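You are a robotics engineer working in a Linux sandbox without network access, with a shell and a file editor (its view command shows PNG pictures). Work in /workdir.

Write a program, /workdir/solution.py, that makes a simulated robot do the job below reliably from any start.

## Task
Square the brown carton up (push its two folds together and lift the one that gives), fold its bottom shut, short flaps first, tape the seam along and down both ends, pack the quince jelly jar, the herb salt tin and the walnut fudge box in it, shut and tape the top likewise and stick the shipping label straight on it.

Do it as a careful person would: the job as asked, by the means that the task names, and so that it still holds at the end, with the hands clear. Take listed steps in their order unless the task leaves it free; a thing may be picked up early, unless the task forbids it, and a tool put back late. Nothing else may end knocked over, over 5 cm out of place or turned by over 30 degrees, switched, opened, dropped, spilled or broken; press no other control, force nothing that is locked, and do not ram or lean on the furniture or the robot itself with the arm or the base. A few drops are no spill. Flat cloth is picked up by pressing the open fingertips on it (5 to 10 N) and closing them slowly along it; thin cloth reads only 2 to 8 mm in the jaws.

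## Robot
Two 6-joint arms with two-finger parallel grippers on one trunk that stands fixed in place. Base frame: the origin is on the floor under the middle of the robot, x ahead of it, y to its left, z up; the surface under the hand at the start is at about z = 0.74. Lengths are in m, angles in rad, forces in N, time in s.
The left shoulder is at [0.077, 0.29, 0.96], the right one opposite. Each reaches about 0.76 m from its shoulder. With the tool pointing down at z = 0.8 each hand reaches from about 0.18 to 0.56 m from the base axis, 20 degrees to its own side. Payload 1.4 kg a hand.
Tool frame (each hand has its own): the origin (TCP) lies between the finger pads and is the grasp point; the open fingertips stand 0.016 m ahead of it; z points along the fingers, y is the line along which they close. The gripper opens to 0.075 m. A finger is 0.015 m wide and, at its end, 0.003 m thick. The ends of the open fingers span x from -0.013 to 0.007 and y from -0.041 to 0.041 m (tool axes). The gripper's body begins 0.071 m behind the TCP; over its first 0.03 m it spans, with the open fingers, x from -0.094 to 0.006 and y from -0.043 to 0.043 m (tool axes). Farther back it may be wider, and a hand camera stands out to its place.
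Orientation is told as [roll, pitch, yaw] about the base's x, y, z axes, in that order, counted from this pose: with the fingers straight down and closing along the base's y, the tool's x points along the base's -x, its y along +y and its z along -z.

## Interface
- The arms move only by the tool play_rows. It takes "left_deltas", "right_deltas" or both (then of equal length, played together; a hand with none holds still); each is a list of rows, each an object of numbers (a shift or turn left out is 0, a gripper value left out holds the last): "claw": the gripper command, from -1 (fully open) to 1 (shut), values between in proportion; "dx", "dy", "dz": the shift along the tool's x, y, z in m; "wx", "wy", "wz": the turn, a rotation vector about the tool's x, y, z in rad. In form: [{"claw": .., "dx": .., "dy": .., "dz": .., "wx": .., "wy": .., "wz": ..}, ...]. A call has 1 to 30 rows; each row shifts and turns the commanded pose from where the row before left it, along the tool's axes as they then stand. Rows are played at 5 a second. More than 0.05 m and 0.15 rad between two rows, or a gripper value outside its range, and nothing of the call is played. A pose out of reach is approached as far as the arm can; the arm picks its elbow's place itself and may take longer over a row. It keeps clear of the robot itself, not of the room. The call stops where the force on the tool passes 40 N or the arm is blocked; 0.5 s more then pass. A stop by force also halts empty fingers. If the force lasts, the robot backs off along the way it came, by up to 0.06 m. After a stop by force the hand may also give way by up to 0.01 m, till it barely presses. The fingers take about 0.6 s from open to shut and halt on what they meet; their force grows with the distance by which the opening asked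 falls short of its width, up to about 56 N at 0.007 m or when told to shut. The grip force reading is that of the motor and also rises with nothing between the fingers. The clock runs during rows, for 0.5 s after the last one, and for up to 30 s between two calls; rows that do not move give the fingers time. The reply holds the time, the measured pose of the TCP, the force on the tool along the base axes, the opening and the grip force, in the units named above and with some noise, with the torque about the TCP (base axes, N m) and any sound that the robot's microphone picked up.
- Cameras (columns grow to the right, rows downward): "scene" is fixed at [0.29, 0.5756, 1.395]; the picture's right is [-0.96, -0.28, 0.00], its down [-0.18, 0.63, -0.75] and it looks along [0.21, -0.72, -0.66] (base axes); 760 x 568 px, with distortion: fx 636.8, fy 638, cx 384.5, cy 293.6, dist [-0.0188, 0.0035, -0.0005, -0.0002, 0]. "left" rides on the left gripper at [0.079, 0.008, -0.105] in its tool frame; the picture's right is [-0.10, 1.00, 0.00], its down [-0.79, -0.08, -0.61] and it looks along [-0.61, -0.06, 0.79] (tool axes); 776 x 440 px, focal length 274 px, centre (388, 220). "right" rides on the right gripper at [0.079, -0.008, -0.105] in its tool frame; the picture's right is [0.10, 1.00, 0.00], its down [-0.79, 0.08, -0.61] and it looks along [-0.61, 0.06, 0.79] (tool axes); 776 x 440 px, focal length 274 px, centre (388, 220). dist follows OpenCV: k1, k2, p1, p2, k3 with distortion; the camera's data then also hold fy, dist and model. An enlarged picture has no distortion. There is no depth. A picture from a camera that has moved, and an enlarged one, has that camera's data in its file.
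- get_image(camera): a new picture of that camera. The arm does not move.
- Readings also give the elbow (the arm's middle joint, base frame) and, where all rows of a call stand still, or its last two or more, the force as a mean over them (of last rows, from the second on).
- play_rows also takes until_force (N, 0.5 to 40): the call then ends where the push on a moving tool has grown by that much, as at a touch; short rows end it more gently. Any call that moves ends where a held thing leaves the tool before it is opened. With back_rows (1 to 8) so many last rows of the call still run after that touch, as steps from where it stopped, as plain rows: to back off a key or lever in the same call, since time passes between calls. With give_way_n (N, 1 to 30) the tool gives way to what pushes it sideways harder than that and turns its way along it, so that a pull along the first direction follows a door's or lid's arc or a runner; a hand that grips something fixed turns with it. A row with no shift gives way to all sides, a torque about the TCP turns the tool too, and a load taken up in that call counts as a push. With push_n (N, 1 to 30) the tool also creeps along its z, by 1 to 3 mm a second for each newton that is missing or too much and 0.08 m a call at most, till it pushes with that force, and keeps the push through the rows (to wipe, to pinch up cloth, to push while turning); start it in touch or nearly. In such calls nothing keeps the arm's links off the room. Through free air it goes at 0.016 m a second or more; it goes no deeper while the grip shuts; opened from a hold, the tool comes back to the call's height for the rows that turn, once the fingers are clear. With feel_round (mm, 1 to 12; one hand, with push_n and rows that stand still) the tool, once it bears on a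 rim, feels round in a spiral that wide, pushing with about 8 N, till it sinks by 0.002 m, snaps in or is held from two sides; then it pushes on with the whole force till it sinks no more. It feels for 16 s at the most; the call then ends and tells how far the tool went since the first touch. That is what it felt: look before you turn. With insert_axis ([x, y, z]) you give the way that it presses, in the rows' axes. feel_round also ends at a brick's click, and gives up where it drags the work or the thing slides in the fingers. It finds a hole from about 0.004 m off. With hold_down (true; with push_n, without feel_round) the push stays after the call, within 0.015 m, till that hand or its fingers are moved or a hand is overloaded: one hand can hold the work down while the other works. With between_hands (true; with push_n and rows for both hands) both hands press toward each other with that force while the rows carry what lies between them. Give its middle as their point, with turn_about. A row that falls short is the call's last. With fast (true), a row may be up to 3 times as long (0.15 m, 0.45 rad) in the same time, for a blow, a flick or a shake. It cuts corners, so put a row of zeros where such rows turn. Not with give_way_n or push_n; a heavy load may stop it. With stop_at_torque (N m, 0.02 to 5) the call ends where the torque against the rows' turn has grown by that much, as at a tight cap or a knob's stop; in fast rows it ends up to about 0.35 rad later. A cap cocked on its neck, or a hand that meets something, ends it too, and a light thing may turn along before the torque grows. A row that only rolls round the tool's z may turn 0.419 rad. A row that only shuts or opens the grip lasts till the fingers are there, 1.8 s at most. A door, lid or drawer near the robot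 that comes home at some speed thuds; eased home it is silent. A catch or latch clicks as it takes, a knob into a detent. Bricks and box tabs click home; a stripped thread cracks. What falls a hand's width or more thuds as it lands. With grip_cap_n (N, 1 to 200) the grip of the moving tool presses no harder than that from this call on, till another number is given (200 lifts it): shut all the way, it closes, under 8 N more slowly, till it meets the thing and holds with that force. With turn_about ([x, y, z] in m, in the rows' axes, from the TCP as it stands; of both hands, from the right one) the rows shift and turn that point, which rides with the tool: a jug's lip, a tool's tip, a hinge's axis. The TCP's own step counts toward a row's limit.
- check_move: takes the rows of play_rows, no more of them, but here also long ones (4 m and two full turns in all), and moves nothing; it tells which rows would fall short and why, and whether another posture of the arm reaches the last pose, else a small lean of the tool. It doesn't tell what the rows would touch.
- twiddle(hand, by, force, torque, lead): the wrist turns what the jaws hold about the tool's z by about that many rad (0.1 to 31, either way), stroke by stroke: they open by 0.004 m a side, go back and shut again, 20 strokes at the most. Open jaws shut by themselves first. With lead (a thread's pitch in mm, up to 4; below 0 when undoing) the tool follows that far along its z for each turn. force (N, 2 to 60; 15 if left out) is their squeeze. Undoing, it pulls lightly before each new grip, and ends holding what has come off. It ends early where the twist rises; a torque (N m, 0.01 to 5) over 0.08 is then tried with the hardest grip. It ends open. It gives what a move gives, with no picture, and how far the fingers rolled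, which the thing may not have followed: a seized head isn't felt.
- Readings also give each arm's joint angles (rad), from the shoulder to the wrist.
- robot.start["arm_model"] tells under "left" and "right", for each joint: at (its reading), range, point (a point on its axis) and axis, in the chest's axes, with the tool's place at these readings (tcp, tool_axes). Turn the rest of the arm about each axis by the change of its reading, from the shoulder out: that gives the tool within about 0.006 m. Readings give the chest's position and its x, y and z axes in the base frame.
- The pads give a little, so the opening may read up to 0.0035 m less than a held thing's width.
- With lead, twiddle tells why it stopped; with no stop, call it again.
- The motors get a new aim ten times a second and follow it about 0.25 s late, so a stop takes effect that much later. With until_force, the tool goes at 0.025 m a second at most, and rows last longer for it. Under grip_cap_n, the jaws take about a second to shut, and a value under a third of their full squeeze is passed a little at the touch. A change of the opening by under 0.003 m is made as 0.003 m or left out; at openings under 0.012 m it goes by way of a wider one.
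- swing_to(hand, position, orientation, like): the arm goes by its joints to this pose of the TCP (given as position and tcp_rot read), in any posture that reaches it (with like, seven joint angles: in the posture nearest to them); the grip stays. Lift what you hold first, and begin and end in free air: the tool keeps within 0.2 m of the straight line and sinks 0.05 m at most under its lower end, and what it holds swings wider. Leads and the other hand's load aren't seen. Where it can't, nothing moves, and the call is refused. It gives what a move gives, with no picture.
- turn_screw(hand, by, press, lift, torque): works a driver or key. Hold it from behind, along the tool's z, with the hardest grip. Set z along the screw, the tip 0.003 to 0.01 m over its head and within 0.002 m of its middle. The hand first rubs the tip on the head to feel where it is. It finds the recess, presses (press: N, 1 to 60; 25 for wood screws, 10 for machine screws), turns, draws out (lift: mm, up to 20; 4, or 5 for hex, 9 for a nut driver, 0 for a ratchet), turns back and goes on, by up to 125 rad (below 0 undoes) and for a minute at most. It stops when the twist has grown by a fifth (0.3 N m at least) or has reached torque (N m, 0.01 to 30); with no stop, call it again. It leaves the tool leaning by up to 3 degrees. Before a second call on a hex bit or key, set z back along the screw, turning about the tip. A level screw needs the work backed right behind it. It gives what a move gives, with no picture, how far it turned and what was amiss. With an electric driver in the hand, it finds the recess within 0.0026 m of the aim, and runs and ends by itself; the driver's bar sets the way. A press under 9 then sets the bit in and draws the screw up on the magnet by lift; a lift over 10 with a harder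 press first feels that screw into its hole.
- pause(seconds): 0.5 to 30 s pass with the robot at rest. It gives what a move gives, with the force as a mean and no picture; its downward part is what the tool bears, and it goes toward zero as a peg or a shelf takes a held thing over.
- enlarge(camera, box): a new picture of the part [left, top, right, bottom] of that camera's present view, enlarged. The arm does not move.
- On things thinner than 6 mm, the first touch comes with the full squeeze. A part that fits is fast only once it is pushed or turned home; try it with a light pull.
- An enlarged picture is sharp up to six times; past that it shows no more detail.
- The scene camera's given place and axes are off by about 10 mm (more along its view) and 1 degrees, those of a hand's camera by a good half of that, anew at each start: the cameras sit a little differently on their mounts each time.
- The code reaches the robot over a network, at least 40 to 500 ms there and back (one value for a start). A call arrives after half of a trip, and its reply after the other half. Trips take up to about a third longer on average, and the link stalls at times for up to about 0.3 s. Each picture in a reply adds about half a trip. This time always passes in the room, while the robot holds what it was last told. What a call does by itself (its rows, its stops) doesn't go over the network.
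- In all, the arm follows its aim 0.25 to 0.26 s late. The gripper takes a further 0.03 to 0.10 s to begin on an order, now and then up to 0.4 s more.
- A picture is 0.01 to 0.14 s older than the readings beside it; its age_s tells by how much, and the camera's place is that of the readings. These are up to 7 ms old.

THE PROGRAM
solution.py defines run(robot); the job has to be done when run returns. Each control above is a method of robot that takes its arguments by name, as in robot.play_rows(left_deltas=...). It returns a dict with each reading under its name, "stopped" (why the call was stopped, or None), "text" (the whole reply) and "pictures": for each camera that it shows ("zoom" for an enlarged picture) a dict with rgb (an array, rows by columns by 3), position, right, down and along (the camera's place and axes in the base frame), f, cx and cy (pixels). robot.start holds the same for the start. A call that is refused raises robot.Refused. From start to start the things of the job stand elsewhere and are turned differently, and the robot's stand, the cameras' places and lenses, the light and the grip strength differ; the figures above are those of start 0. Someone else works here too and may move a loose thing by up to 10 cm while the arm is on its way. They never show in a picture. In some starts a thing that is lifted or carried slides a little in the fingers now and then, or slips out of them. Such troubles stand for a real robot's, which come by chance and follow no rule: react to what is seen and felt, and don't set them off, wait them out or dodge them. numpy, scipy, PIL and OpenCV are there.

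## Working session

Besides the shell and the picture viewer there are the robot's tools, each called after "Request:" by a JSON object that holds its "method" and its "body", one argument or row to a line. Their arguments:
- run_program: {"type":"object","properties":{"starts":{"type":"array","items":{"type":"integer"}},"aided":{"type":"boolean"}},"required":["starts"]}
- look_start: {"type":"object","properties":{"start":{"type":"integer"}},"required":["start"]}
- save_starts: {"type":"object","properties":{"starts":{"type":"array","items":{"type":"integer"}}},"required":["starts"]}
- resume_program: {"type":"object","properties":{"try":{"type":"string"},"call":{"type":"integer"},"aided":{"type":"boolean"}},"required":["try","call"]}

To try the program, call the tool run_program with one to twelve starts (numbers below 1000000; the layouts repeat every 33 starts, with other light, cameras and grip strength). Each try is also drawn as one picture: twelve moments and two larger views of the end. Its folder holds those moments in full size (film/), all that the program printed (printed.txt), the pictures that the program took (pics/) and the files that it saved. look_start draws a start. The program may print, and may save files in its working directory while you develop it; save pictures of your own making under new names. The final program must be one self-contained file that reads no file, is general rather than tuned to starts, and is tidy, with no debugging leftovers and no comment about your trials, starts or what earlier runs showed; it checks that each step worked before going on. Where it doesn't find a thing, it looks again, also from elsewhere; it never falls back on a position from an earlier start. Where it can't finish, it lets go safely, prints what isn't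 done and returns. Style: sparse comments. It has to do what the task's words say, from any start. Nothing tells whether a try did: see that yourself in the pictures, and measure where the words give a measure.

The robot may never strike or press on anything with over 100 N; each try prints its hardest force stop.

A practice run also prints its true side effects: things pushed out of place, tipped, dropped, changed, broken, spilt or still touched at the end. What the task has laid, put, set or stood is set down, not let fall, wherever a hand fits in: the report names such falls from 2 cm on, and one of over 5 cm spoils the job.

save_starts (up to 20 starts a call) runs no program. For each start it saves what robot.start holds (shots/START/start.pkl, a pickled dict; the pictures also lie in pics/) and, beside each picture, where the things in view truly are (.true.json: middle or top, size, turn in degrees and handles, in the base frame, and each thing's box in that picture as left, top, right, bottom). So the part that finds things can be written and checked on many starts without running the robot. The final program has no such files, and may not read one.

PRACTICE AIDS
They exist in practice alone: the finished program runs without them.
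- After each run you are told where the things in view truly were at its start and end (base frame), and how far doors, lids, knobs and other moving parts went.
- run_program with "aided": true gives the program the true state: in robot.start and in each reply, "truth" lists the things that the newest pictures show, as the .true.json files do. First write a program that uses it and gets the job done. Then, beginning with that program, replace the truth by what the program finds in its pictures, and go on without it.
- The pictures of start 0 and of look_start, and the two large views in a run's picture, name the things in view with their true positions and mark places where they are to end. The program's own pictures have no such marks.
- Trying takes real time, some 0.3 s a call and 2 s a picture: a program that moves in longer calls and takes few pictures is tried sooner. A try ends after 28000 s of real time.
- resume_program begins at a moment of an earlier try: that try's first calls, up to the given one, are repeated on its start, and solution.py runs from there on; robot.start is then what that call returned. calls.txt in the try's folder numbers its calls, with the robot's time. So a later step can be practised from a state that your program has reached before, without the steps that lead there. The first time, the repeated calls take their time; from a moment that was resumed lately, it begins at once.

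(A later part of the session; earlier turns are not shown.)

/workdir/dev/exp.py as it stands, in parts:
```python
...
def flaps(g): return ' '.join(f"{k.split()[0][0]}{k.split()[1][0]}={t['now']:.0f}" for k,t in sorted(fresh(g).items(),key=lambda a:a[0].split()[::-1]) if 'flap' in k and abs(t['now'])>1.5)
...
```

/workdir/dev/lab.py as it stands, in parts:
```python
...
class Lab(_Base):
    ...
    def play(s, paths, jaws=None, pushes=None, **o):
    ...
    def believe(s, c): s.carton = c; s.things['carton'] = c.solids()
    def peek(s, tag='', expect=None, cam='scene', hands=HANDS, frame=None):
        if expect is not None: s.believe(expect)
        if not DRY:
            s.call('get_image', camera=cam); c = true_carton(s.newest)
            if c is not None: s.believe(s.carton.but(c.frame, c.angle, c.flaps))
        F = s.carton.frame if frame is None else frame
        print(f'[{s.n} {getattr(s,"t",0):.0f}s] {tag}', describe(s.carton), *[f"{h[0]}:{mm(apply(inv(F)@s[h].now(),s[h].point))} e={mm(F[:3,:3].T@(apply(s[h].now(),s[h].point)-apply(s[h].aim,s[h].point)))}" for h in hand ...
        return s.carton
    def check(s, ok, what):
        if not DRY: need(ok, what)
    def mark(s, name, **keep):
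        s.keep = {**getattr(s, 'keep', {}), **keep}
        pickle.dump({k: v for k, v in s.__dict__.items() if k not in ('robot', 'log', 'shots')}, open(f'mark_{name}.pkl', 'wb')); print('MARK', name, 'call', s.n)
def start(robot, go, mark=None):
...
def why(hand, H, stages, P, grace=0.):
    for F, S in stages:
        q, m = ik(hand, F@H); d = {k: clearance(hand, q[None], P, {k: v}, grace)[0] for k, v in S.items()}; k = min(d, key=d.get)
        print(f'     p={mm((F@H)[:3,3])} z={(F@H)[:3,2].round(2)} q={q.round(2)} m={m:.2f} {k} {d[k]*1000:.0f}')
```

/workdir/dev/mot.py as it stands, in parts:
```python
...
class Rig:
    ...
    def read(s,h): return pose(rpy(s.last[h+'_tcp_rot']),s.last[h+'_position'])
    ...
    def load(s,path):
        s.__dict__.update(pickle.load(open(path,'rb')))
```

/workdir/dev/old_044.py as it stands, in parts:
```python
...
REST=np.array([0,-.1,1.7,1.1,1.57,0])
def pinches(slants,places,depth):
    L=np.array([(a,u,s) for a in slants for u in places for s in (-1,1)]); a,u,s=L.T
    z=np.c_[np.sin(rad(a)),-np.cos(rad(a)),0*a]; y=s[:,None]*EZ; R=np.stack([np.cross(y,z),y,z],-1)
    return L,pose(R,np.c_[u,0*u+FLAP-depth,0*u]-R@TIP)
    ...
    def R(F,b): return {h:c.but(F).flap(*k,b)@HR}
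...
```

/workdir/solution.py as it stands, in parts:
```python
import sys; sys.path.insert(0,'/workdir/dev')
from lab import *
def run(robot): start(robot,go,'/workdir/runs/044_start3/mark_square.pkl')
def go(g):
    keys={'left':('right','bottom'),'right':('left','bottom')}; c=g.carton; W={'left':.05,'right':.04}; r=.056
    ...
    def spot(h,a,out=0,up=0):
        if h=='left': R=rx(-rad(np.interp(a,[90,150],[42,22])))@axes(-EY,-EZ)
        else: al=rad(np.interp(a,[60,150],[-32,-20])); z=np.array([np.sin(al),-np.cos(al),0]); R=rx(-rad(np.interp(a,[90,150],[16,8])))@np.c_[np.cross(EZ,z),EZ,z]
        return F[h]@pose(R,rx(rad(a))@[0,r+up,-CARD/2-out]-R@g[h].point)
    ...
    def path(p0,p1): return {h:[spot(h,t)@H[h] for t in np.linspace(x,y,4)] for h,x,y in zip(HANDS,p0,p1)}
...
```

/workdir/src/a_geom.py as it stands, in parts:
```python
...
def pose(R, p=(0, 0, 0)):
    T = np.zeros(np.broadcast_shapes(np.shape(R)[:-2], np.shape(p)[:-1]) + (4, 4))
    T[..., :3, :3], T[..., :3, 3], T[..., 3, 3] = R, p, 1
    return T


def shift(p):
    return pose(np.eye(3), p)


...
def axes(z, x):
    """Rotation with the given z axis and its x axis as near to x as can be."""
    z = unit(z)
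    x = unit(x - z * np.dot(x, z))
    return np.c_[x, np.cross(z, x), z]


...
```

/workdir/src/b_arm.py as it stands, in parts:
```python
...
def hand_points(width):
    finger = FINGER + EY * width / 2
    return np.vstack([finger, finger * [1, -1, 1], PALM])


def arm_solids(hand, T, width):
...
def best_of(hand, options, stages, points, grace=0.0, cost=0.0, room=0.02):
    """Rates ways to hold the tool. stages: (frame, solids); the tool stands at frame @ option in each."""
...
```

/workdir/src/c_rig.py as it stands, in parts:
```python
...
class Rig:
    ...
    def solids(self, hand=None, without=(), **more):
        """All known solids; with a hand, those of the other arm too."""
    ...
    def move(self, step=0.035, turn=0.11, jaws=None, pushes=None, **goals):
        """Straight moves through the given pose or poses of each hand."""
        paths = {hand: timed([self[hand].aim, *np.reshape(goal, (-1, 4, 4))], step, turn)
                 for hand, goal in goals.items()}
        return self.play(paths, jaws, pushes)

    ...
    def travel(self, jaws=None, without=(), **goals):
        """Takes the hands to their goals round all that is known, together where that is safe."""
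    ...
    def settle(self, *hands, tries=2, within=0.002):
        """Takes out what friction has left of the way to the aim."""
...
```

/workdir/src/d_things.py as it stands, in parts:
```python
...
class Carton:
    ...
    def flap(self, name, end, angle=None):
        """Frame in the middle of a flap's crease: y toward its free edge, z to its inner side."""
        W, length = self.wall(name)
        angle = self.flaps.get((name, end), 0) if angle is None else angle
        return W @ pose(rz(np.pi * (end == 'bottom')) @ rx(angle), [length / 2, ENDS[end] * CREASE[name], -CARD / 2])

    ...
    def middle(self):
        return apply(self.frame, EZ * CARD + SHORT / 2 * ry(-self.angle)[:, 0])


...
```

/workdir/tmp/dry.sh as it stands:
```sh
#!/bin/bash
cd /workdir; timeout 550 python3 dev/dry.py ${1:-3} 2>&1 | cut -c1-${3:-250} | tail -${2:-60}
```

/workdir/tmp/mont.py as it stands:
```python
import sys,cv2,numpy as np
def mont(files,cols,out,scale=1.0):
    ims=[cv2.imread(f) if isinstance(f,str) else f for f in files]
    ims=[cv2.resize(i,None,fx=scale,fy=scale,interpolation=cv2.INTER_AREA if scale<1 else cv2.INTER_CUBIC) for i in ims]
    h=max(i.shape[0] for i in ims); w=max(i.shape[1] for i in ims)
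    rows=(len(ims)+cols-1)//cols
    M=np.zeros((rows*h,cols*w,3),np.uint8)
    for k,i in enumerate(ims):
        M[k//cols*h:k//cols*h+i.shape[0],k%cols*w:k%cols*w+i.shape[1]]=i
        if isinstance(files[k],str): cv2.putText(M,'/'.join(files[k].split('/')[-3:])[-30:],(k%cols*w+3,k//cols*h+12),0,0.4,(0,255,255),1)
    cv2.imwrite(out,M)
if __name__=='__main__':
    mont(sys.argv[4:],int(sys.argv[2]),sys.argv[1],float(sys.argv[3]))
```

```bash
cd /workdir; sed -i 's/np.interp(a,\[90,150\],\[16,8\])/np.interp(a,[0,75,150],[4,12,6])/; s/\[60,150\],\[-32,-20\]/[60,150],[-32,-24]/; s/\[90,150\],\[42,22\]/[90,150],[42,25]/' solution.py; bash tmp/dry.sh 3 100 200 | sed -n '7,24p'
```

```text
     p=[ 396 -123  883] z=[ 0.28 -0.32 -0.91] q=[0.9  0.9  0.94 0.87 1.59 0.04] m=0.31 carton right 2
     p=[ 524 -277 1016] z=[ 0.36  0.39 -0.85] q=[-0.04  0.57  0.98  1.21  1.15 -0.66] m=0.33 table 30
     p=[ 504 -255  986] z=[ 0.36  0.39 -0.85] q=[ 0.01  0.44  1.29  1.    1.17 -0.6 ] m=0.54 table 30
     p=[ 479 -225  973] z=[ 0.31  0.45 -0.84] q=[ 0.06  0.38  1.44  0.94  1.13 -0.53] m=0.60 table 30
     p=[ 469 -214  949] z=[ 0.27  0.47 -0.84] q=[ 0.07  0.39  1.51  0.9   1.11 -0.5 ] m=0.64 table 30
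     p=[ 468 -212  934] z=[ 0.26  0.44 -0.86] q=[ 0.09  0.4   1.55  0.85  1.14 -0.5 ] m=0.68 left arm 12 27
     p=[ 472 -216  906] z=[ 0.25  0.39 -0.88] q=[ 0.1   0.45  1.58  0.79  1.2  -0.52] m=0.75 carton ('back', 'bottom') 8
     p=[ 485 -230  884] z=[ 0.24  0.34 -0.91] q=[ 0.09  0.53  1.54  0.78  1.25 -0.55] m=0.76 carton left 0
  CLOSE 74 {'l:(right, bottom)': 0, 'r:(left, bottom)': 0}
[74 9s] 15 mid=[ 449 -184  866] x=[-0.66  0.75 -0.  ] y=[ 0. -0. -1.] wall=87.8 bb=-6 fb=-5 lb=15 rb=15 l:[  87 -103   73] e=[-10   1  -3] r:[ -73 -103   77] e=[18  0  1]
  CLOSE 75 {'l:(right, bottom)': 0, 'r:(left, bottom)': 0}
[75 11s] 50 mid=[ 449 -184  866] x=[-0.66  0.75 -0.  ] y=[ 0. -0. -1.] wall=87.8 bb=-6 fb=-5 lb=50 rb=50 l:[ 61 -75  75] e=[-7 11 -1] r:[-42 -80  82] e=[20  7  6]
  CLOSE 76 {'l:(right, bottom)': 0, 'r:(left, bottom)': 0}
[76 13s] 90 mid=[ 449 -184  866] x=[-0.66  0.75 -0.  ] y=[ 0. -0. -1.] wall=87.8 bb=-6 fb=-5 lb=90 rb=90 l:[ 72 -12  74] e=[18 39 -2] r:[-42 -27  87] e=[ 6 24 11]
  CLOSE 77 {'l:(right, bottom)': 0, 'r:(left, bottom)': 0, 'arms': 0}
[77 15s] 125 mid=[ 449 -184  866] x=[-0.66  0.75 -0.  ] y=[ 0. -0. -1.] wall=87.8 bb=-6 fb=-5 lb=125 rb=125 l:[87 10 75] e=[25 28 -1] r:[-66  -1  82] e=[-9 17  6]
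  CLOSE 78 {'l:right': 0, 'l:(right, bottom)': 0, 'r:(back, bottom)': 2, 'r:left': 0, 'r:(left, bottom)': 0, 'arms': 0}
[78 17s] 152 mid=[ 449 -184  866] x=[-0.66  0.75 -0.  ] y=[ 0. -0. -1.] wall=87.8 bb=-6 fb=-5 lb=152 rb=152 l:[117  27  75] e=[35 28 -1] r:[-101    4   77] e=[-25   5   1]
```

Request:
{"method": "resume_program", "body": {
  "try": "044_start3",
  "call": 69,
  "aided": true
}}

```text
start 3: the program ran to its end; ended at 119 s after 8 calls; force stops 0; side effects: parcel left bottom is still touched; parcel front bottom is still touched; parcel right bottom is still touched; picture: runs/050_start3/film.png
truly, at the start (base frame, m): brown carton middle [0.445, -0.167, 0.742], turned -90.0 degrees; quince jelly jar middle [0.446, 0.01, 0.777], turned -90.0 degrees; brown carton inside top [0.398, -0.167, 0.816], turned -90.0 degrees; herb salt tin middle [0.446, 0.11, 0.77], turned -90.0 degrees; walnut fudge box middle [0.317, 0.093, 0.758], turned 64.0 degrees; shipping label middle [0.559, 0.05, 0.815], turned -90.0 degrees; brown carton left bottom flap middle [0.359, -0.135, 0.748], turned to 0.0 degrees (shut 90.0, open 0.0); brown carton front bottom flap middle [0.355, -0.167, 0.742], turned to 0.0 degrees (shut 90.0, open 0.0); brown carton left wall middle [0.445, -0.135, 0.748], turned to 2.0 degrees (shut 90.0, open 0.0); brown carton back bottom flap middle [0.355, -0.312, 0.751], turned to 0.0 degrees (shut 90.0, open 0.0); brown carton right bottom flap middle [0.359, -0.345, 0.744], turned to -0.0 degrees (shut 90.0, open 0.0); brown carton back wall middle [0.445, -0.312, 0.751], turned to 178.0 degrees (shut 90.0, open 0.0); brown carton left top flap middle [0.532, -0.135, 0.748], turned to 0.0 degrees (shut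 90.0, open 0.0); brown carton front top flap middle [0.536, -0.167, 0.742], turned to 0.0 degrees (shut 90.0, open 0.0); brown carton right wall middle [0.445, -0.345, 0.744], turned to 2.0 degrees (shut 90.0, open 0.0); label stand middle [0.589, 0.05, 0.777], turned -90.0 degrees
truly, at the end (base frame, m): brown carton middle [0.474, -0.174, 0.866], turned 170.0 degrees; quince jelly jar middle [0.446, 0.01, 0.777], turned -90.0 degrees; brown carton inside top [0.461, -0.247, 0.914], turned 170.0 degrees; herb salt tin middle [0.446, 0.11, 0.77], turned -90.0 degrees; walnut fudge box middle [0.317, 0.093, 0.758], turned 64.0 degrees; brown carton left bottom flap middle [0.511, -0.225, 0.952], turned to 9.1 degrees (shut 90.0, open 0.0); brown carton front bottom flap middle [0.475, -0.17, 0.956], turned to -6.1 degrees (shut 90.0, open 0.0); brown carton right bottom flap middle [0.307, -0.193, 0.953], turned to 5.1 degrees (shut 90.0, open 0.0); brown carton left wall middle [0.514, -0.23, 0.866], turned to 38.6 degrees (shut 90.0, open 0.0); brown carton back bottom flap middle [0.345, -0.251, 0.956], turned to -6.0 degrees (shut 90.0, open 0.0); brown carton right wall middle [0.305, -0.191, 0.866], turned to 38.6 degrees (shut 90.0, open 0.0); brown carton back wall middle [0.346, -0.247, 0.866], turned to 141.4 degrees (shut 90.0, open 0.0); brown carton left top flap middle [0.515, -0.231, 0.78], turned to -1.2 degrees (shut 90.0, open 0.0); brown carton front top flap middle [0.474, -0.174, 0.776], turned to -0.2 degrees (shut 90.0, open 0.0); brown carton right top flap middle [0.306, -0.191, 0.78], turned to 0.6 degrees (shut 90.0, open 0.0); brown carton back top flap middle [0.346, -0.247, 0.776], turned to -0.2 degrees (shut 90.0, open 0.0)
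truly, parts that move: brown carton left bottom flap turns from 90 (shut) to 0 (open) degrees: 0 at the start, 0 to 9.2 on the way, 9.1 at the end; brown carton front bottom flap turns from 90 (shut) to 0 (open) degrees: 0 at the start, -6.1 to 0 on the way, -6.1 at the end; brown carton left wall turns from 90 (shut) to 0 (open) degrees: 2 at the start, 2 to 87.8 on the way, 38.6 at the end; brown carton back bottom flap turns from 90 (shut) to 0 (open) degrees: 0 at the start, -6 to 0 on the way, -6 at the end; brown carton right bottom flap turns from 90 (shut) to 0 (open) degrees: -0 at the start, -0 to 8.7 on the way, 5.1 at the end; brown carton back wall turns from 90 (shut) to 0 (open) degrees: 178 at the start, 92.2 to 178 on the way, 141.4 at the end; brown carton left top flap turns from 90 (shut) to 0 (open) degrees: 0 at the start, -1.4 to 0 on the way, -1.2 at the end; brown carton front top flap turns from 90 (shut) to 0 (open) degrees: 0 at the start, -0.2 to 0.1 on the way, -0.2 at the end
[75 116s] 15 mid=[ 429 -202  866] x=[-0.85  0.53  0.  ] y=[ 0.  0. -1.] wall=69.2 bb=-6 fb=-6 lb=7 rb=9 l:[ 114 -101   20] e=[6 3 3] r:[ -76 -102   71] e=[-5  1 -1]
[77 118s] 50 mid=[ 410 -210  866] x=[-0.98  0.17 -0.  ] y=[ 0. -0. -1.] wall=38.6 bb=-6 fb=-6 lb=9 rb=5 l:[ 82 -81 -21] e=[9 5 4] r:[-34 -87  57] e=[-6  0  1]
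FAILED square
```

```bash
cd /workdir; python - <<'E'
s=open('dev/old_044.py').read()
i=s.index('def pinches'); j=s.index('EDGE=')
open('solution.py','w').write("""import sys; sys.path.insert(0,'/workdir/dev')
from lab import *
def run(robot): start(robot,go,'/workdir/runs/047_start3/mark_short.pkl')
"""+s[i:j]+"""FRONT,BACK=('front','bottom'),('back','bottom'); SHORTS=[('left','bottom'),('right','bottom')]
def go(g):
    g.move(**{h:g[h].aim@shift(-EZ*.03) for h in HANDS})
    c=g.carton; B=c.frame@pose(np.c_[EX,EZ,-EY],inv(c.frame)[:3,:3]@(c.middle()-c.frame[:3,3])-EY*LID)   # x near end, y to back, z up
    def state(f,b,s=100): return c.but(flaps={FRONT:rad(f),BACK:rad(b),**{k:rad(s) for k in SHORTS}})
    # right: holds the short flaps
    L=np.array([(b,v) for b in range(10,41,5) for v in (.025,.035,.045)]); O=np.array([pose(R,np.array([0,v,-.03])-R@TIP) for b,v in L for R in [rx(-rad(b))@axes(-EZ,EY)]])
    P=hand_points(OPEN); st=[(B@shift([0,.015,.07]),g.solids(carton=state(0,-15,80).solids()))]+[(B,g.solids(carton=state(f,-15).solids(SHORTS))) for f in (0,40,75)]
    i,m=best_of('right',O,st,P,0,L[:,0]*.002,.012); print('hold',L[i],m); why('right',O[i],st,P); HOLD=B@O[i]
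    L,O=pinches(range(56,97,8),(-.08,-.07),.018); P=hand_points(.01); other=arm_solids('right',HOLD,OPEN)
    st=[(c.flap(*FRONT,rad(f)),{**g.solids(carton=state(f,0).solids([FRONT,*SHORTS])),**other}) for f in (0,40,70)]
    i,m=best_of('left',O,st,P,0,np.abs(L[:,0]-80)*.002,.012); print('pinch',L[i],m); why('left',O[i],st,P); HP=O[i]
    g['left'].point=g['right'].point=TIP; A=c.flap(*FRONT)@HP
    g.travel(left=A@shift(-EZ*.045),right=shift(EZ*.02)@HOLD@shift(-EZ*.05),jaws={'left':.04,'right':OPEN}); g.move(left=A,step=.015); g.settle(*HANDS)
    g.play({'left':[A]*4},{'left':[.02,.01,0,0]}); g.peek('pinched'); print(g['left'].width)
    g.move(right=[shift(EZ*.008)@HOLD@shift(-EZ*.04),HOLD],step=.015,pushes={'right':-EZ*2}); g.peek('held',state(0,0))
    for a0,a1 in ((0,25),(25,50),(50,78)):
        g.move(left=[c.flap(*FRONT,rad(t))@HP for t in np.linspace(a0,a1,4)],step=.012,pushes={'left':-EZ*a1/40}); c2=g.peek(f'roll {a1}',state(a1,0)); g.check(c2.flaps[FRONT]>rad(a1-20),'roll')
    g.move(right=HOLD@shift(-EZ*.06),pushes={'right':0*EZ}); g.believe(state(75,0,90)); g.peek('out'); g.mark('rolled',HP=HP,B=B); go2(g)
def go2(g):
    c=g.carton; W=.04; r=.056
    def state(f,b): return c.but(flaps={FRONT:rad(f),BACK:rad(b)})
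    L=np.array([(a,b,s) for a in range(-32,33,8) for b in range(12,49,6) for s in (-1,1)]); a,b,s=L.T
    z=np.c_[np.sin(rad(a)),-np.cos(rad(a)),0*a]; y=s[:,None]*EZ; R=rx(-rad(b))@np.stack([np.cross(y,z),y,z],-1)
    pts=np.c_[0*s+.003,-s*W/2,0*s+.014]; O=pose(R,-(R@pts[...,None])[...,0]); P=hand_points(W); P=P[P[:,2]<-.012]
    F=shift(c.frame[:3,0]*-.01)@c.flap(*BACK,0)
    def spot(a,out=0,up=0): return F@shift(rx(rad(a))@[0,r+up,-CARD/2-out])
    st=[(spot(*t),g.solids('right',carton=state(75,t[0]).solids([BACK]))) for t in [(0,.018,.03),(0,),(45,),(90,)]]
    i,m=best_of('right',O,st,P,0,np.abs(a)*.003+np.abs(b-20)*.01,.015); print('pad',L[i],m); H=O[i]; why('right',H,st,P); g['right'].point=pts[i]
    g.travel(right=spot(-5,.018,.03)@H,jaws={'right':W}); g.move(right=spot(-5,.012)@H,step=.015); a0=-5
    for a1,f in ((20,2),(55,3.5),(90,5)):
        g.move(right=[spot(t)@H for t in np.linspace(a0,a1,4)],step=.012,pushes={'right':F[:3,:3]@rx(rad(a1))@EZ*f}); a0=a1; c2=g.peek(f'back {a1}',state(75,a1)); g.check(c2.flaps[BACK]>rad(a1-30),'back')
    g.play({'left':[g['left'].aim]*3},{'left':.012},{'left':0*EZ}); g.move(left=g['left'].aim@shift(-EZ*.05),step=.015); c=g.peek('left out'); g.mark('shut')
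""")
E
bash tmp/dry.sh 3 100 200 | head -50
```

```text
  CLOSE 83 {'arms': 0}
hold [20.     0.035] 0.8697217448873209
     p=[ 413 -219  977] z=[ 0.26  0.22 -0.94] q=[ 0.2   0.21  1.6   1.03  1.4  -0.49] m=0.51 carton ('back', 'bottom') 25
     p=[ 425 -209  907] z=[ 0.26  0.22 -0.94] q=[ 0.22  0.29  1.78  0.76  1.41 -0.47] m=0.77 carton ('back', 'bottom') 16
     p=[ 425 -209  907] z=[ 0.26  0.22 -0.94] q=[ 0.22  0.29  1.78  0.76  1.41 -0.47] m=0.77 carton ('front', 'bottom') 11
     p=[ 425 -209  907] z=[ 0.26  0.22 -0.94] q=[ 0.22  0.29  1.78  0.76  1.41 -0.47] m=0.77 carton ('front', 'bottom') 10
pinch [80.   -0.08 -1.  ] 0.7443871724911559
     p=[449 -67 981] z=[ 0.65 -0.74 -0.17] q=[ 0.72  0.31  2.12 -0.68  1.44 -0.02] m=0.86 table 30
     p=[419 -92 966] z=[ 0.73 -0.67 -0.13] q=[ 0.94  0.39  2.18 -0.86  1.77 -0.68] m=0.68 table 30
     p=[ 405 -104  940] z=[ 0.77 -0.64 -0.06] q=[ 1.05  0.59  2.19 -1.15  1.93 -1.2 ] m=0.38 carton right 9
  CLOSE 89 {'l:(front, bottom)': 0}
[89 13s] pinched mid=[ 453 -184  866] x=[-0.66  0.75  0.  ] y=[-0. -0. -1.] wall=87.3 bb=-5 fb=-4 lb=82 rb=80 ft=2 l:[  77 -102   -2] e=[-3  6  1] r:[  7 -93 134] e=[ 4 -1  6]
0.0
  CLOSE 90 {'r:(right, bottom)': 0, 'r:(back, bottom)': 2, 'r:(left, bottom)': 0}
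[90 15s] held mid=[ 453 -184  866] x=[-0.66  0.75  0.  ] y=[-0. -0. -1.] wall=87.3 lb=100 rb=100 ft=2 l:[  77 -102   -2] e=[-3  6  1] r:[  8  -9 119] e=[ 4 16  8]
  CLOSE 91 {'l:(front, bottom)': 0}
[91 17s] roll 25 mid=[ 453 -184  866] x=[-0.66  0.75  0.  ] y=[-0. -0. -1.] wall=87.3 fb=25 lb=100 rb=100 ft=2 l:[ 85 -82  26] e=[ 5 21  0] r:[  8  -9 119] e=[ 4 16  8]
  CLOSE 92 {'l:(front, bottom)': 0}
[92 19s] roll 50 mid=[ 453 -184  866] x=[-0.66  0.75  0.  ] y=[-0. -0. -1.] wall=87.3 fb=50 lb=100 rb=100 ft=2 l:[ 88 -62  44] e=[ 8 27  0] r:[  8  -9 119] e=[ 4 16  8]
  CLOSE 93 {'l:(front, bottom)': 0}
[93 22s] roll 78 mid=[ 453 -184  866] x=[-0.66  0.75  0.  ] y=[-0. -0. -1.] wall=87.3 fb=78 lb=100 rb=100 ft=2 l:[ 81 -44  57] e=[ 1 21  1] r:[  8  -9 119] e=[ 4 16  8]
  CLOSE 94 {'r:(right, bottom)': 0, 'r:(back, bottom)': 0, 'r:(left, bottom)': 0}
[94 23s] out mid=[ 453 -184  866] x=[-0.66  0.75  0.  ] y=[-0. -0. -1.] wall=87.3 fb=75 lb=90 rb=90 ft=2 l:[ 81 -44  57] e=[ 1 21  1] r:[  3 -92 130] e=[ -1 -11  -1]
MARK rolled call 94
pad [ 0 18  1] 1.0
     p=[ 400 -244 1025] z=[ 0.23  0.2  -0.95] q=[-0.03  0.16  1.51  1.23  1.36  0.85] m=0.30 table 30
     p=[ 413 -232  995] z=[ 0.23  0.2  -0.95] q=[0.   0.2  1.58 1.11 1.37 0.88] m=0.42 table 30
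     p=[ 443 -206  980] z=[ 0.23  0.2  -0.95] q=[0.07 0.32 1.49 1.07 1.38 0.95] m=0.46 table 30
     p=[ 457 -194  941] z=[ 0.23  0.2  -0.95] q=[0.1  0.39 1.56 0.94 1.39 0.98] m=0.60 carton ('front', 'bottom') 23
  CLOSE 95 {'r:(back, bottom)': 2}
  CLOSE 97 {'r:(back, bottom)': 0}
[97 30s] back 20 mid=[ 453 -184  866] x=[-0.66  0.75  0.  ] y=[-0. -0. -1.] wall=87.3 bb=20 fb=75 lb=90 rb=90 ft=2 l:[ 81 -44  57] e=[ 1 21  1] r:[ -10 -105  117] e=[ -6   1 -16]
  CLOSE 98 {'r:(back, bottom)': 0}
[98 32s] back 55 mid=[ 453 -184  866] x=[-0.66  0.75  0.  ] y=[-0. -0. -1.] wall=87.3 bb=55 fb=75 lb=90 rb=90 ft=2 l:[ 81 -44  57] e=[ 1 21  1] r:[ -9 -78  93] e=[ -6   9 -12]
  CLOSE 99 {'r:(front, bottom)': 0, 'r:(back, bottom)': 0}
[99 34s] back 90 mid=[ 453 -184  866] x=[-0.66  0.75  0.  ] y=[-0. -0. -1.] wall=87.3 bb=90 fb=75 lb=90 rb=90 ft=2 l:[ 81 -44  57] e=[ 1 21  1] r:[ -1 -29 106] e=[ 3 26 12]
  CLOSE 100 {'l:(front, bottom)': 0, 'l:right': 0, 'l:(right, bottom)': 0, 'l:(back, bottom)': 0}
  CLOSE 101 {'l:(front, bottom)': 0, 'l:right': 2, 'l:(right, bottom)': 1, 'l:(back, bottom)': 1}
[101 38s] left out mid=[ 453 -184  866] x=[-0.66  0.75  0.  ] y=[-0. -0. -1.] wall=87.3 bb=90 fb=75 lb=90 rb=90 ft=2 l:[133 -73  64] e=[ 4 -6  0] r:[ -1 -29 106] e=[ 3 26 12]
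MARK shut call 101
dry ok 37.49999999999999
```

Request:
{"method": "resume_program", "body": {
  "try": "047_start3",
  "call": 82,
  "aided": true
}}

```text
start 3: the program ran to its end; ended at 177 s after 23 calls; force stops 0; side effects: parcel back bottom is still touched; parcel front bottom is still touched; picture: runs/051_start3/film.png
truly, at the start (base frame, m): brown carton middle [0.445, -0.167, 0.742], turned -90.0 degrees; quince jelly jar middle [0.446, 0.01, 0.777], turned -90.0 degrees; brown carton inside top [0.398, -0.167, 0.816], turned -90.0 degrees; herb salt tin middle [0.446, 0.11, 0.77], turned -90.0 degrees; walnut fudge box middle [0.317, 0.093, 0.758], turned 64.0 degrees; shipping label middle [0.559, 0.05, 0.815], turned -90.0 degrees; brown carton left bottom flap middle [0.359, -0.135, 0.748], turned to 0.0 degrees (shut 90.0, open 0.0); brown carton front bottom flap middle [0.355, -0.167, 0.742], turned to 0.0 degrees (shut 90.0, open 0.0); brown carton left wall middle [0.445, -0.135, 0.748], turned to 2.0 degrees (shut 90.0, open 0.0); brown carton back bottom flap middle [0.355, -0.312, 0.751], turned to 0.0 degrees (shut 90.0, open 0.0); brown carton right bottom flap middle [0.359, -0.345, 0.744], turned to -0.0 degrees (shut 90.0, open 0.0); brown carton back wall middle [0.445, -0.312, 0.751], turned to 178.0 degrees (shut 90.0, open 0.0); brown carton left top flap middle [0.532, -0.135, 0.748], turned to 0.0 degrees (shut 90.0, open 0.0); brown carton front top flap middle [0.536, -0.167, 0.742], turned to 0.0 degrees (shut 90.0, open 0.0); brown carton right wall middle [0.445, -0.345, 0.744], turned to 2.0 degrees (shut 90.0, open 0.0); label stand middle [0.589, 0.05, 0.777], turned -90.0 degrees
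truly, at the end (base frame, m): brown carton middle [0.524, -0.114, 0.866], turned 136.0 degrees; brown carton inside top [0.473, -0.168, 0.914], turned 136.0 degrees; walnut fudge box middle [0.317, 0.093, 0.758], turned 64.0 degrees; shipping label middle [0.559, 0.05, 0.815], turned -90.0 degrees; brown carton back bottom flap middle [0.417, -0.216, 0.957], turned to 1.1 degrees (shut 90.0, open 0.0); brown carton right bottom flap middle [0.419, -0.118, 0.917], turned to 88.4 degrees (shut 90.0, open 0.0); brown carton right wall middle [0.394, -0.091, 0.866], turned to 87.3 degrees (shut 90.0, open 0.0); brown carton front bottom flap middle [0.499, -0.14, 0.927], turned to 78.4 degrees (shut 90.0, open 0.0); brown carton back wall middle [0.416, -0.217, 0.866], turned to 92.7 degrees (shut 90.0, open 0.0); brown carton left bottom flap middle [0.522, -0.213, 0.915], turned to 90.6 degrees (shut 90.0, open 0.0); brown carton right top flap middle [0.394, -0.091, 0.78], turned to 0.6 degrees (shut 90.0, open 0.0); brown carton left wall middle [0.547, -0.24, 0.866], turned to 87.3 degrees (shut 90.0, open 0.0); brown carton back top flap middle [0.416, -0.217, 0.776], turned to -0.9 degrees (shut 90.0, open 0.0); brown carton front top flap middle [0.523, -0.116, 0.776], turned to 3.3 degrees (shut 90.0, open 0.0); brown carton left top flap middle [0.548, -0.241, 0.78], turned to -1.3 degrees (shut 90.0, open 0.0); label stand middle [0.589, 0.05, 0.777], turned -90.0 degrees
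truly, parts that move: brown carton left bottom flap turns from 90 (shut) to 0 (open) degrees: 0 at the start, 0 to 114.8 on the way, 90.6 at the end; brown carton front bottom flap turns from 90 (shut) to 0 (open) degrees: 0 at the start, -4.4 to 78.4 on the way, 78.4 at the end; brown carton left wall turns from 90 (shut) to 0 (open) degrees: 2 at the start, 2 to 87.3 on the way, 87.3 at the end; brown carton back bottom flap turns from 90 (shut) to 0 (open) degrees: 0 at the start, -6.4 to 1.1 on the way, 1.1 at the end; brown carton right bottom flap turns from 90 (shut) to 0 (open) degrees: -0 at the start, -0 to 112.1 on the way, 88.4 at the end; brown carton back wall turns from 90 (shut) to 0 (open) degrees: 178 at the start, 92.7 to 178 on the way, 92.7 at the end; brown carton left top flap turns from 90 (shut) to 0 (open) degrees: 0 at the start, -1.4 to 0 on the way, -1.3 at the end; brown carton front top flap turns from 90 (shut) to 0 (open) degrees: 0 at the start, 0 to 3.3 on the way, 3.3 at the end
m=0.77 carton ('back', 'bottom') 16
     p=[ 425 -209  907] z=[ 0.26  0.22 -0.94] q=[ 0.22  0.29  1.78  0.76  1.41 -0.47] m=0.77 carton ('front', 'bottom') 11
     p=[ 425 -209  907] z=[ 0.26  0.22 -0.94] q=[ 0.22  0.29  1.78  0.76  1.41 -0.47] m=0.77 carton ('front', 'bottom') 10
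pinch [80.   -0.08 -1.  ] 0.7443871724911559
     p=[449 -67 981] z=[ 0.65 -0.74 -0.17] q=[ 0.72  0.31  2.12 -0.68  1.44 -0.02] m=0.86 table 30
     p=[419 -92 966] z=[ 0.73 -0.67 -0.13] q=[ 0.94  0.39  2.18 -0.86  1.77 -0.68] m=0.68 table 30
     p=[ 405 -104  940] z=[ 0.77 -0.64 -0.06] q=[ 1.05  0.59  2.19 -1.15  1.93 -1.2 ] m=0.38 carton right 9
[89 154s] pinched mid=[ 452 -185  867] x=[-0.66  0.75  0.  ] y=[-0.  0. -1.] wall=87.1 bb=-5 fb=-4 lb=82 rb=80 ft=2 l:[  79 -107   -4] e=[-1  1  0] r:[  4 -91 129] e=[0 1 2]
0.0026
[91 157s] held mid=[ 453 -185  867] x=[-0.66  0.75  0.  ] y=[ 0.  0. -1.] wall=87.1 bb=-6 fb=-4 lb=114 rb=112 ft=2 l:[  80 -107   -3] e=[-1  1  0] r:[  4 -23 118] e=[0 2 7]
[93 159s] roll 25 mid=[ 453 -185  867] x=[-0.66  0.75 -0.  ] y=[ 0. -0. -1.] wall=87.1 bb=-6 fb=24 lb=115 rb=112 ft=2 l:[  80 -102   23] e=[ 1  1 -1] r:[  3 -21 117] e=[-1  4  7]
[95 162s] roll 50 mid=[ 453 -185  867] x=[-0.66  0.75 -0.  ] y=[ 0. -0. -1.] wall=87.1 bb=-6 fb=49 lb=115 rb=112 ft=2 l:[ 80 -87  44] e=[0 1 0] r:[  3 -20 117] e=[-1  4  7]
[97 164s] roll 78 mid=[ 453 -186  866] x=[-0.66  0.75  0.  ] y=[ 0.  0. -1.] wall=87.1 bb=-6 fb=78 lb=115 rb=112 ft=2 l:[ 81 -63  56] e=[0 2 1] r:[  3 -20 117] e=[-2  4  7]
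[99 166s] out mid=[ 453 -186  866] x=[-0.66  0.75  0.  ] y=[ 0.  0. -1.] wall=87.3 bb=-6 fb=78 lb=98 rb=98 ft=2 l:[ 81 -62  56] e=[0 2 1] r:[  4 -79 131] e=[0 2 0]
MARK rolled call 99
pad [ 0 18  1] 0.9996111719693124
     p=[ 400 -245 1025] z=[ 0.23  0.2  -0.95] q=[-0.04  0.17  1.51  1.24  1.36  0.84] m=0.30 table 30
     p=[ 414 -233  995] z=[ 0.23  0.2  -0.95] q=[-0.    0.21  1.58  1.12  1.36  0.87] m=0.42 table 30
     p=[ 444 -207  980] z=[ 0.23  0.2  -0.95] q=[0.07 0.33 1.49 1.07 1.38 0.94] m=0.46 table 30
     p=[ 457 -195  941] z=[ 0.23  0.2  -0.95] q=[0.1  0.39 1.56 0.94 1.39 0.97] m=0.60 carton ('front', 'bottom') 23
[103 174s] back 20 mid=[ 461 -177  867] x=[-0.69  0.73 -0.  ] y=[ 0. -0. -1.] wall=87.3 fb=78 lb=91 rb=92 ft=2 l:[ 81 -62  58] e=[ 1  2 -6] r:[  -2 -103  149] e=[0 3 5]
[105 176s] back 55 mid=[ 470 -166  866] x=[-0.72  0.7  -0.  ] y=[ 0. -0. -1.] wall=87.3 fb=78 lb=91 rb=88 ft=2 l:[ 80 -62  59] e=[  3   2 -16] r:[  0 -81 148] e=[ 2  5 16]
FAILED back
```

```bash
cd /workdir; ls runs/051_start3/film runs/051_start3/pics | tail -40; python tmp/mont.py tmp/a.png 2 0.8 $(ls runs/051_start3/pics/*scene*.png | tail -2) $(ls runs/051_start3/film/* | tail -2)
```

```text
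runs/051_start3/film:
00_141s.png
01_142s.png
02_149s.png
03_154s.png
04_157s.png
05_159s.png
06_162s.png
07_164s.png
08_166s.png
09_174s.png
10_177s.png
11_177s.png

runs/051_start3/pics:
108_scene.json
108_scene.png
116_scene.json
116_scene.png
118_scene.json
118_scene.png
120_scene.json
120_scene.png
122_scene.json
122_scene.png
124_scene.json
124_scene.png
126_scene.json
126_scene.png
130_scene.json
130_scene.png
132_scene.json
132_scene.png
```

View /workdir/tmp/a.png

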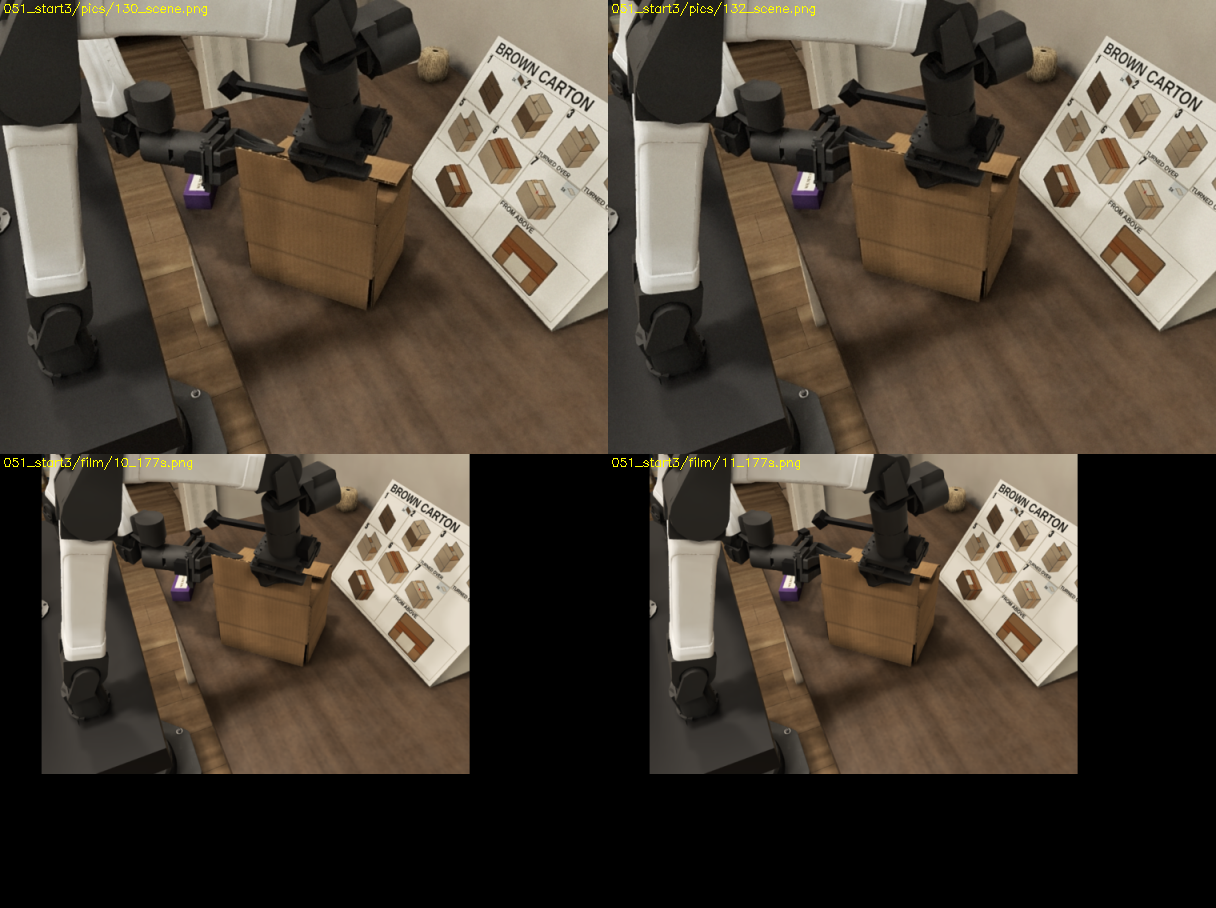

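```bash
cd /workdir; cp solution.py dev/old_051.py; sed -n 1,32p dev/old_037.py; python - <<'E'
import pickle,json,glob
for n in (0,4):
  for f in glob.glob(f'/workdir/shots/{n}/pics/*scene.true.json'):
    t=json.load(open(f)); t=t if isinstance(t,list) else t.get('things',t)
    for x in t:
        if 'tape' in x['name'] or 'label' in x['name'] or 'inside' in x['name']: print(x)
E
```

```text
import sys; sys.path.insert(0,'/workdir/dev')
from lab import *
def run(robot): start(robot,go2c,'/workdir/runs/036_start3/mark_square.pkl')
PAD=np.array([.003,-OPEN/2,.011]); REST=np.array([0,-.1,1.7,1.1,1.57,0])
def stage(g,F,c=None,**k): return F,g.solids(carton=(c or g.carton).solids(),**k)
def pick(g,tag,h,stages,fam,point,w=0,room=.015,skip=-.01):
    O,cost=fam; P=hand_points(w); H=pose(O,-O@point); k,m=best_of(h,H,stages,P[P[:,2]<skip],0,cost,room); told(tag,H[k],m); need(m>.3,tag); return H[k]
def truegun(g,cam='right'):
    g.call('get_image',camera=cam); t=g.truth['red tape gun']; print('  gun',t['centre'],t['yaw'],t.get('tilt'),t.get('foot_top_z'),g['right'].width,g['right'].felt)
def go(g):
    g.cheat_cal(); t=g.truth['brown carton']
    g.truth.setdefault('red tape gun',dict(centre=[.464,-.54,.769],yaw=0,size=[0,0,0])); g.things.update(true_solids(g.truth))
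    c=Carton(planar(*t['centre'][:2],rad(t['yaw'])),rad(2)); g.believe(c)
    G0=planar(.464,-.54,0); G1=planar(.35,-.675,rad(27)); hold=shift([-.06,-.017,.012]); up=shift(EZ*.06)
    H=hold@pick(g,'gun','right',[(u@G@hold,g.solids(without=['gun'])) for G in (G0,G1) for u in (np.eye(4),up)],variants(axes([.4,0,-1],-EX),(EY,12)),TIP,.05)
    g.travel(right=up@G0@H,left=fk('left',REST),jaws={'right':.055,'left':0}); truegun(g)
    g.move(right=G0@H,step=.02); g.settle('right'); g.grip('right',0); truegun(g)
    g.move(right=shift(EZ*.04)@G0@H,step=.015,pushes={'right':4*EZ}); g.peek('lifted',hands=['right']); g.call('pause',seconds=.5); truegun(g)
    g.move(right=[between(shift(EZ*.04)@G0,shift(EZ*.04)@G1,t)@H for t in (.5,1)]); truegun(g)
    g.move(right=G1@H,step=.01,pushes={'right':0*EZ}); g.grip('right',.055); g.move(right=up@G1@H); truegun(g); g.things['gun']=gun_solids(G1); g.mark('staged',G1=G1)
    go1(g)
def go1(g):
    c=g.carton; C=c.frame; D=shift([0,-.09,0])@C; F={'left':shift([-.111,0,0]),'right':shift([.256,0,0])}; H={}
    def S(h,X,out=0,up=0): return X@shift([SIDE[h]*out,0,up])@F[h]
    for h in HANDS:
        N=axes([.35,0,-1],-EX) if h=='left' else np.array([axes([0,0,-1],EX),axes([.5,0,-1],-EY)])
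        H[h]=pick(g,'slide '+h,h,[stage(g,S(h,C,.008,.04)),stage(g,S(h,C,.008)),stage(g,S(h,D),c.but(D))],variants(N,(EY,15),(EX,45),(EZ,20)),TIP)
    def both(X,out=0,up=0): return {h:S(h,X,out,up)@H[h] for h in HANDS}
    def sq(X,f,d): return {h:-SIDE[h]*X[:3,0]*f-EZ*d for h in HANDS}
    g.travel(**both(C,.008,.04),jaws={'right':0}); g.move(**both(C,.008,.002),step=.015,pushes=sq(C,0,1)); g.peek('down')
    g.move(**both(C,0,.002),step=.005,pushes=sq(C,2,1)); g.peek('squeezed')
    g.move(**both(D,0,.002),step=.012); g.peek('slid',c.but(D))
{'name': 'brown carton inside', 'top': [0.468, -0.109, 0.816], 'size': [0.198, 0.133], 'yaw': -78.0}
{'name': 'shipping label', 'centre': [0.607, 0.147, 0.815], 'size': [0.064, 0.1, 0.0], 'yaw': -79.0, 'tilt': 0, 'foot_top_z': [0.814, 0.816], 'box': [169, 344, 263, 389]}
{'name': 'label stand', 'centre': [0.636, 0.152, 0.777], 'size': [0.09, 0.105, 0.075], 'yaw': -79.0, 'tilt': 0, 'foot_top_z': [0.74, 0.815], 'box': [151, 350, 241, 432]}
{'name': 'red tape gun', 'centre': [0.503, -0.435, 0.769], 'size': [0.307, 0.125, 0.058], 'yaw': 12.0, 'tilt': 0, 'foot_top_z': [0.74, 0.798], 'handles': [[0.415, -0.471, 0.769]], 'box': [334, 140, 491, 200]}
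{'name': 'brown carton inside', 'top': [0.445, -0.237, 0.816], 'size': [0.198, 0.133], 'yaw': -78.0}
{'name': 'shipping label', 'centre': [0.554, -0.035, 0.815], 'size': [0.064, 0.1, 0.0], 'yaw': -88.0, 'tilt': 0, 'foot_top_z': [0.814, 0.816], 'box': [283, 336, 376, 394]}
{'name': 'red tape gun', 'centre': [0.452, -0.558, 0.769], 'size': [0.307, 0.125, 0.058], 'yaw': -2.0, 'tilt': 0, 'foot_top_z': [0.74, 0.798], 'handles': [[0.358, -0.572, 0.769]], 'box': [409, 108, 493, 184]}
{'name': 'label stand', 'centre': [0.584, -0.034, 0.777], 'size': [0.09, 0.105, 0.075], 'yaw': -88.0, 'tilt': 0, 'foot_top_z': [0.74, 0.815], 'box': [261, 341, 346, 428]}
```

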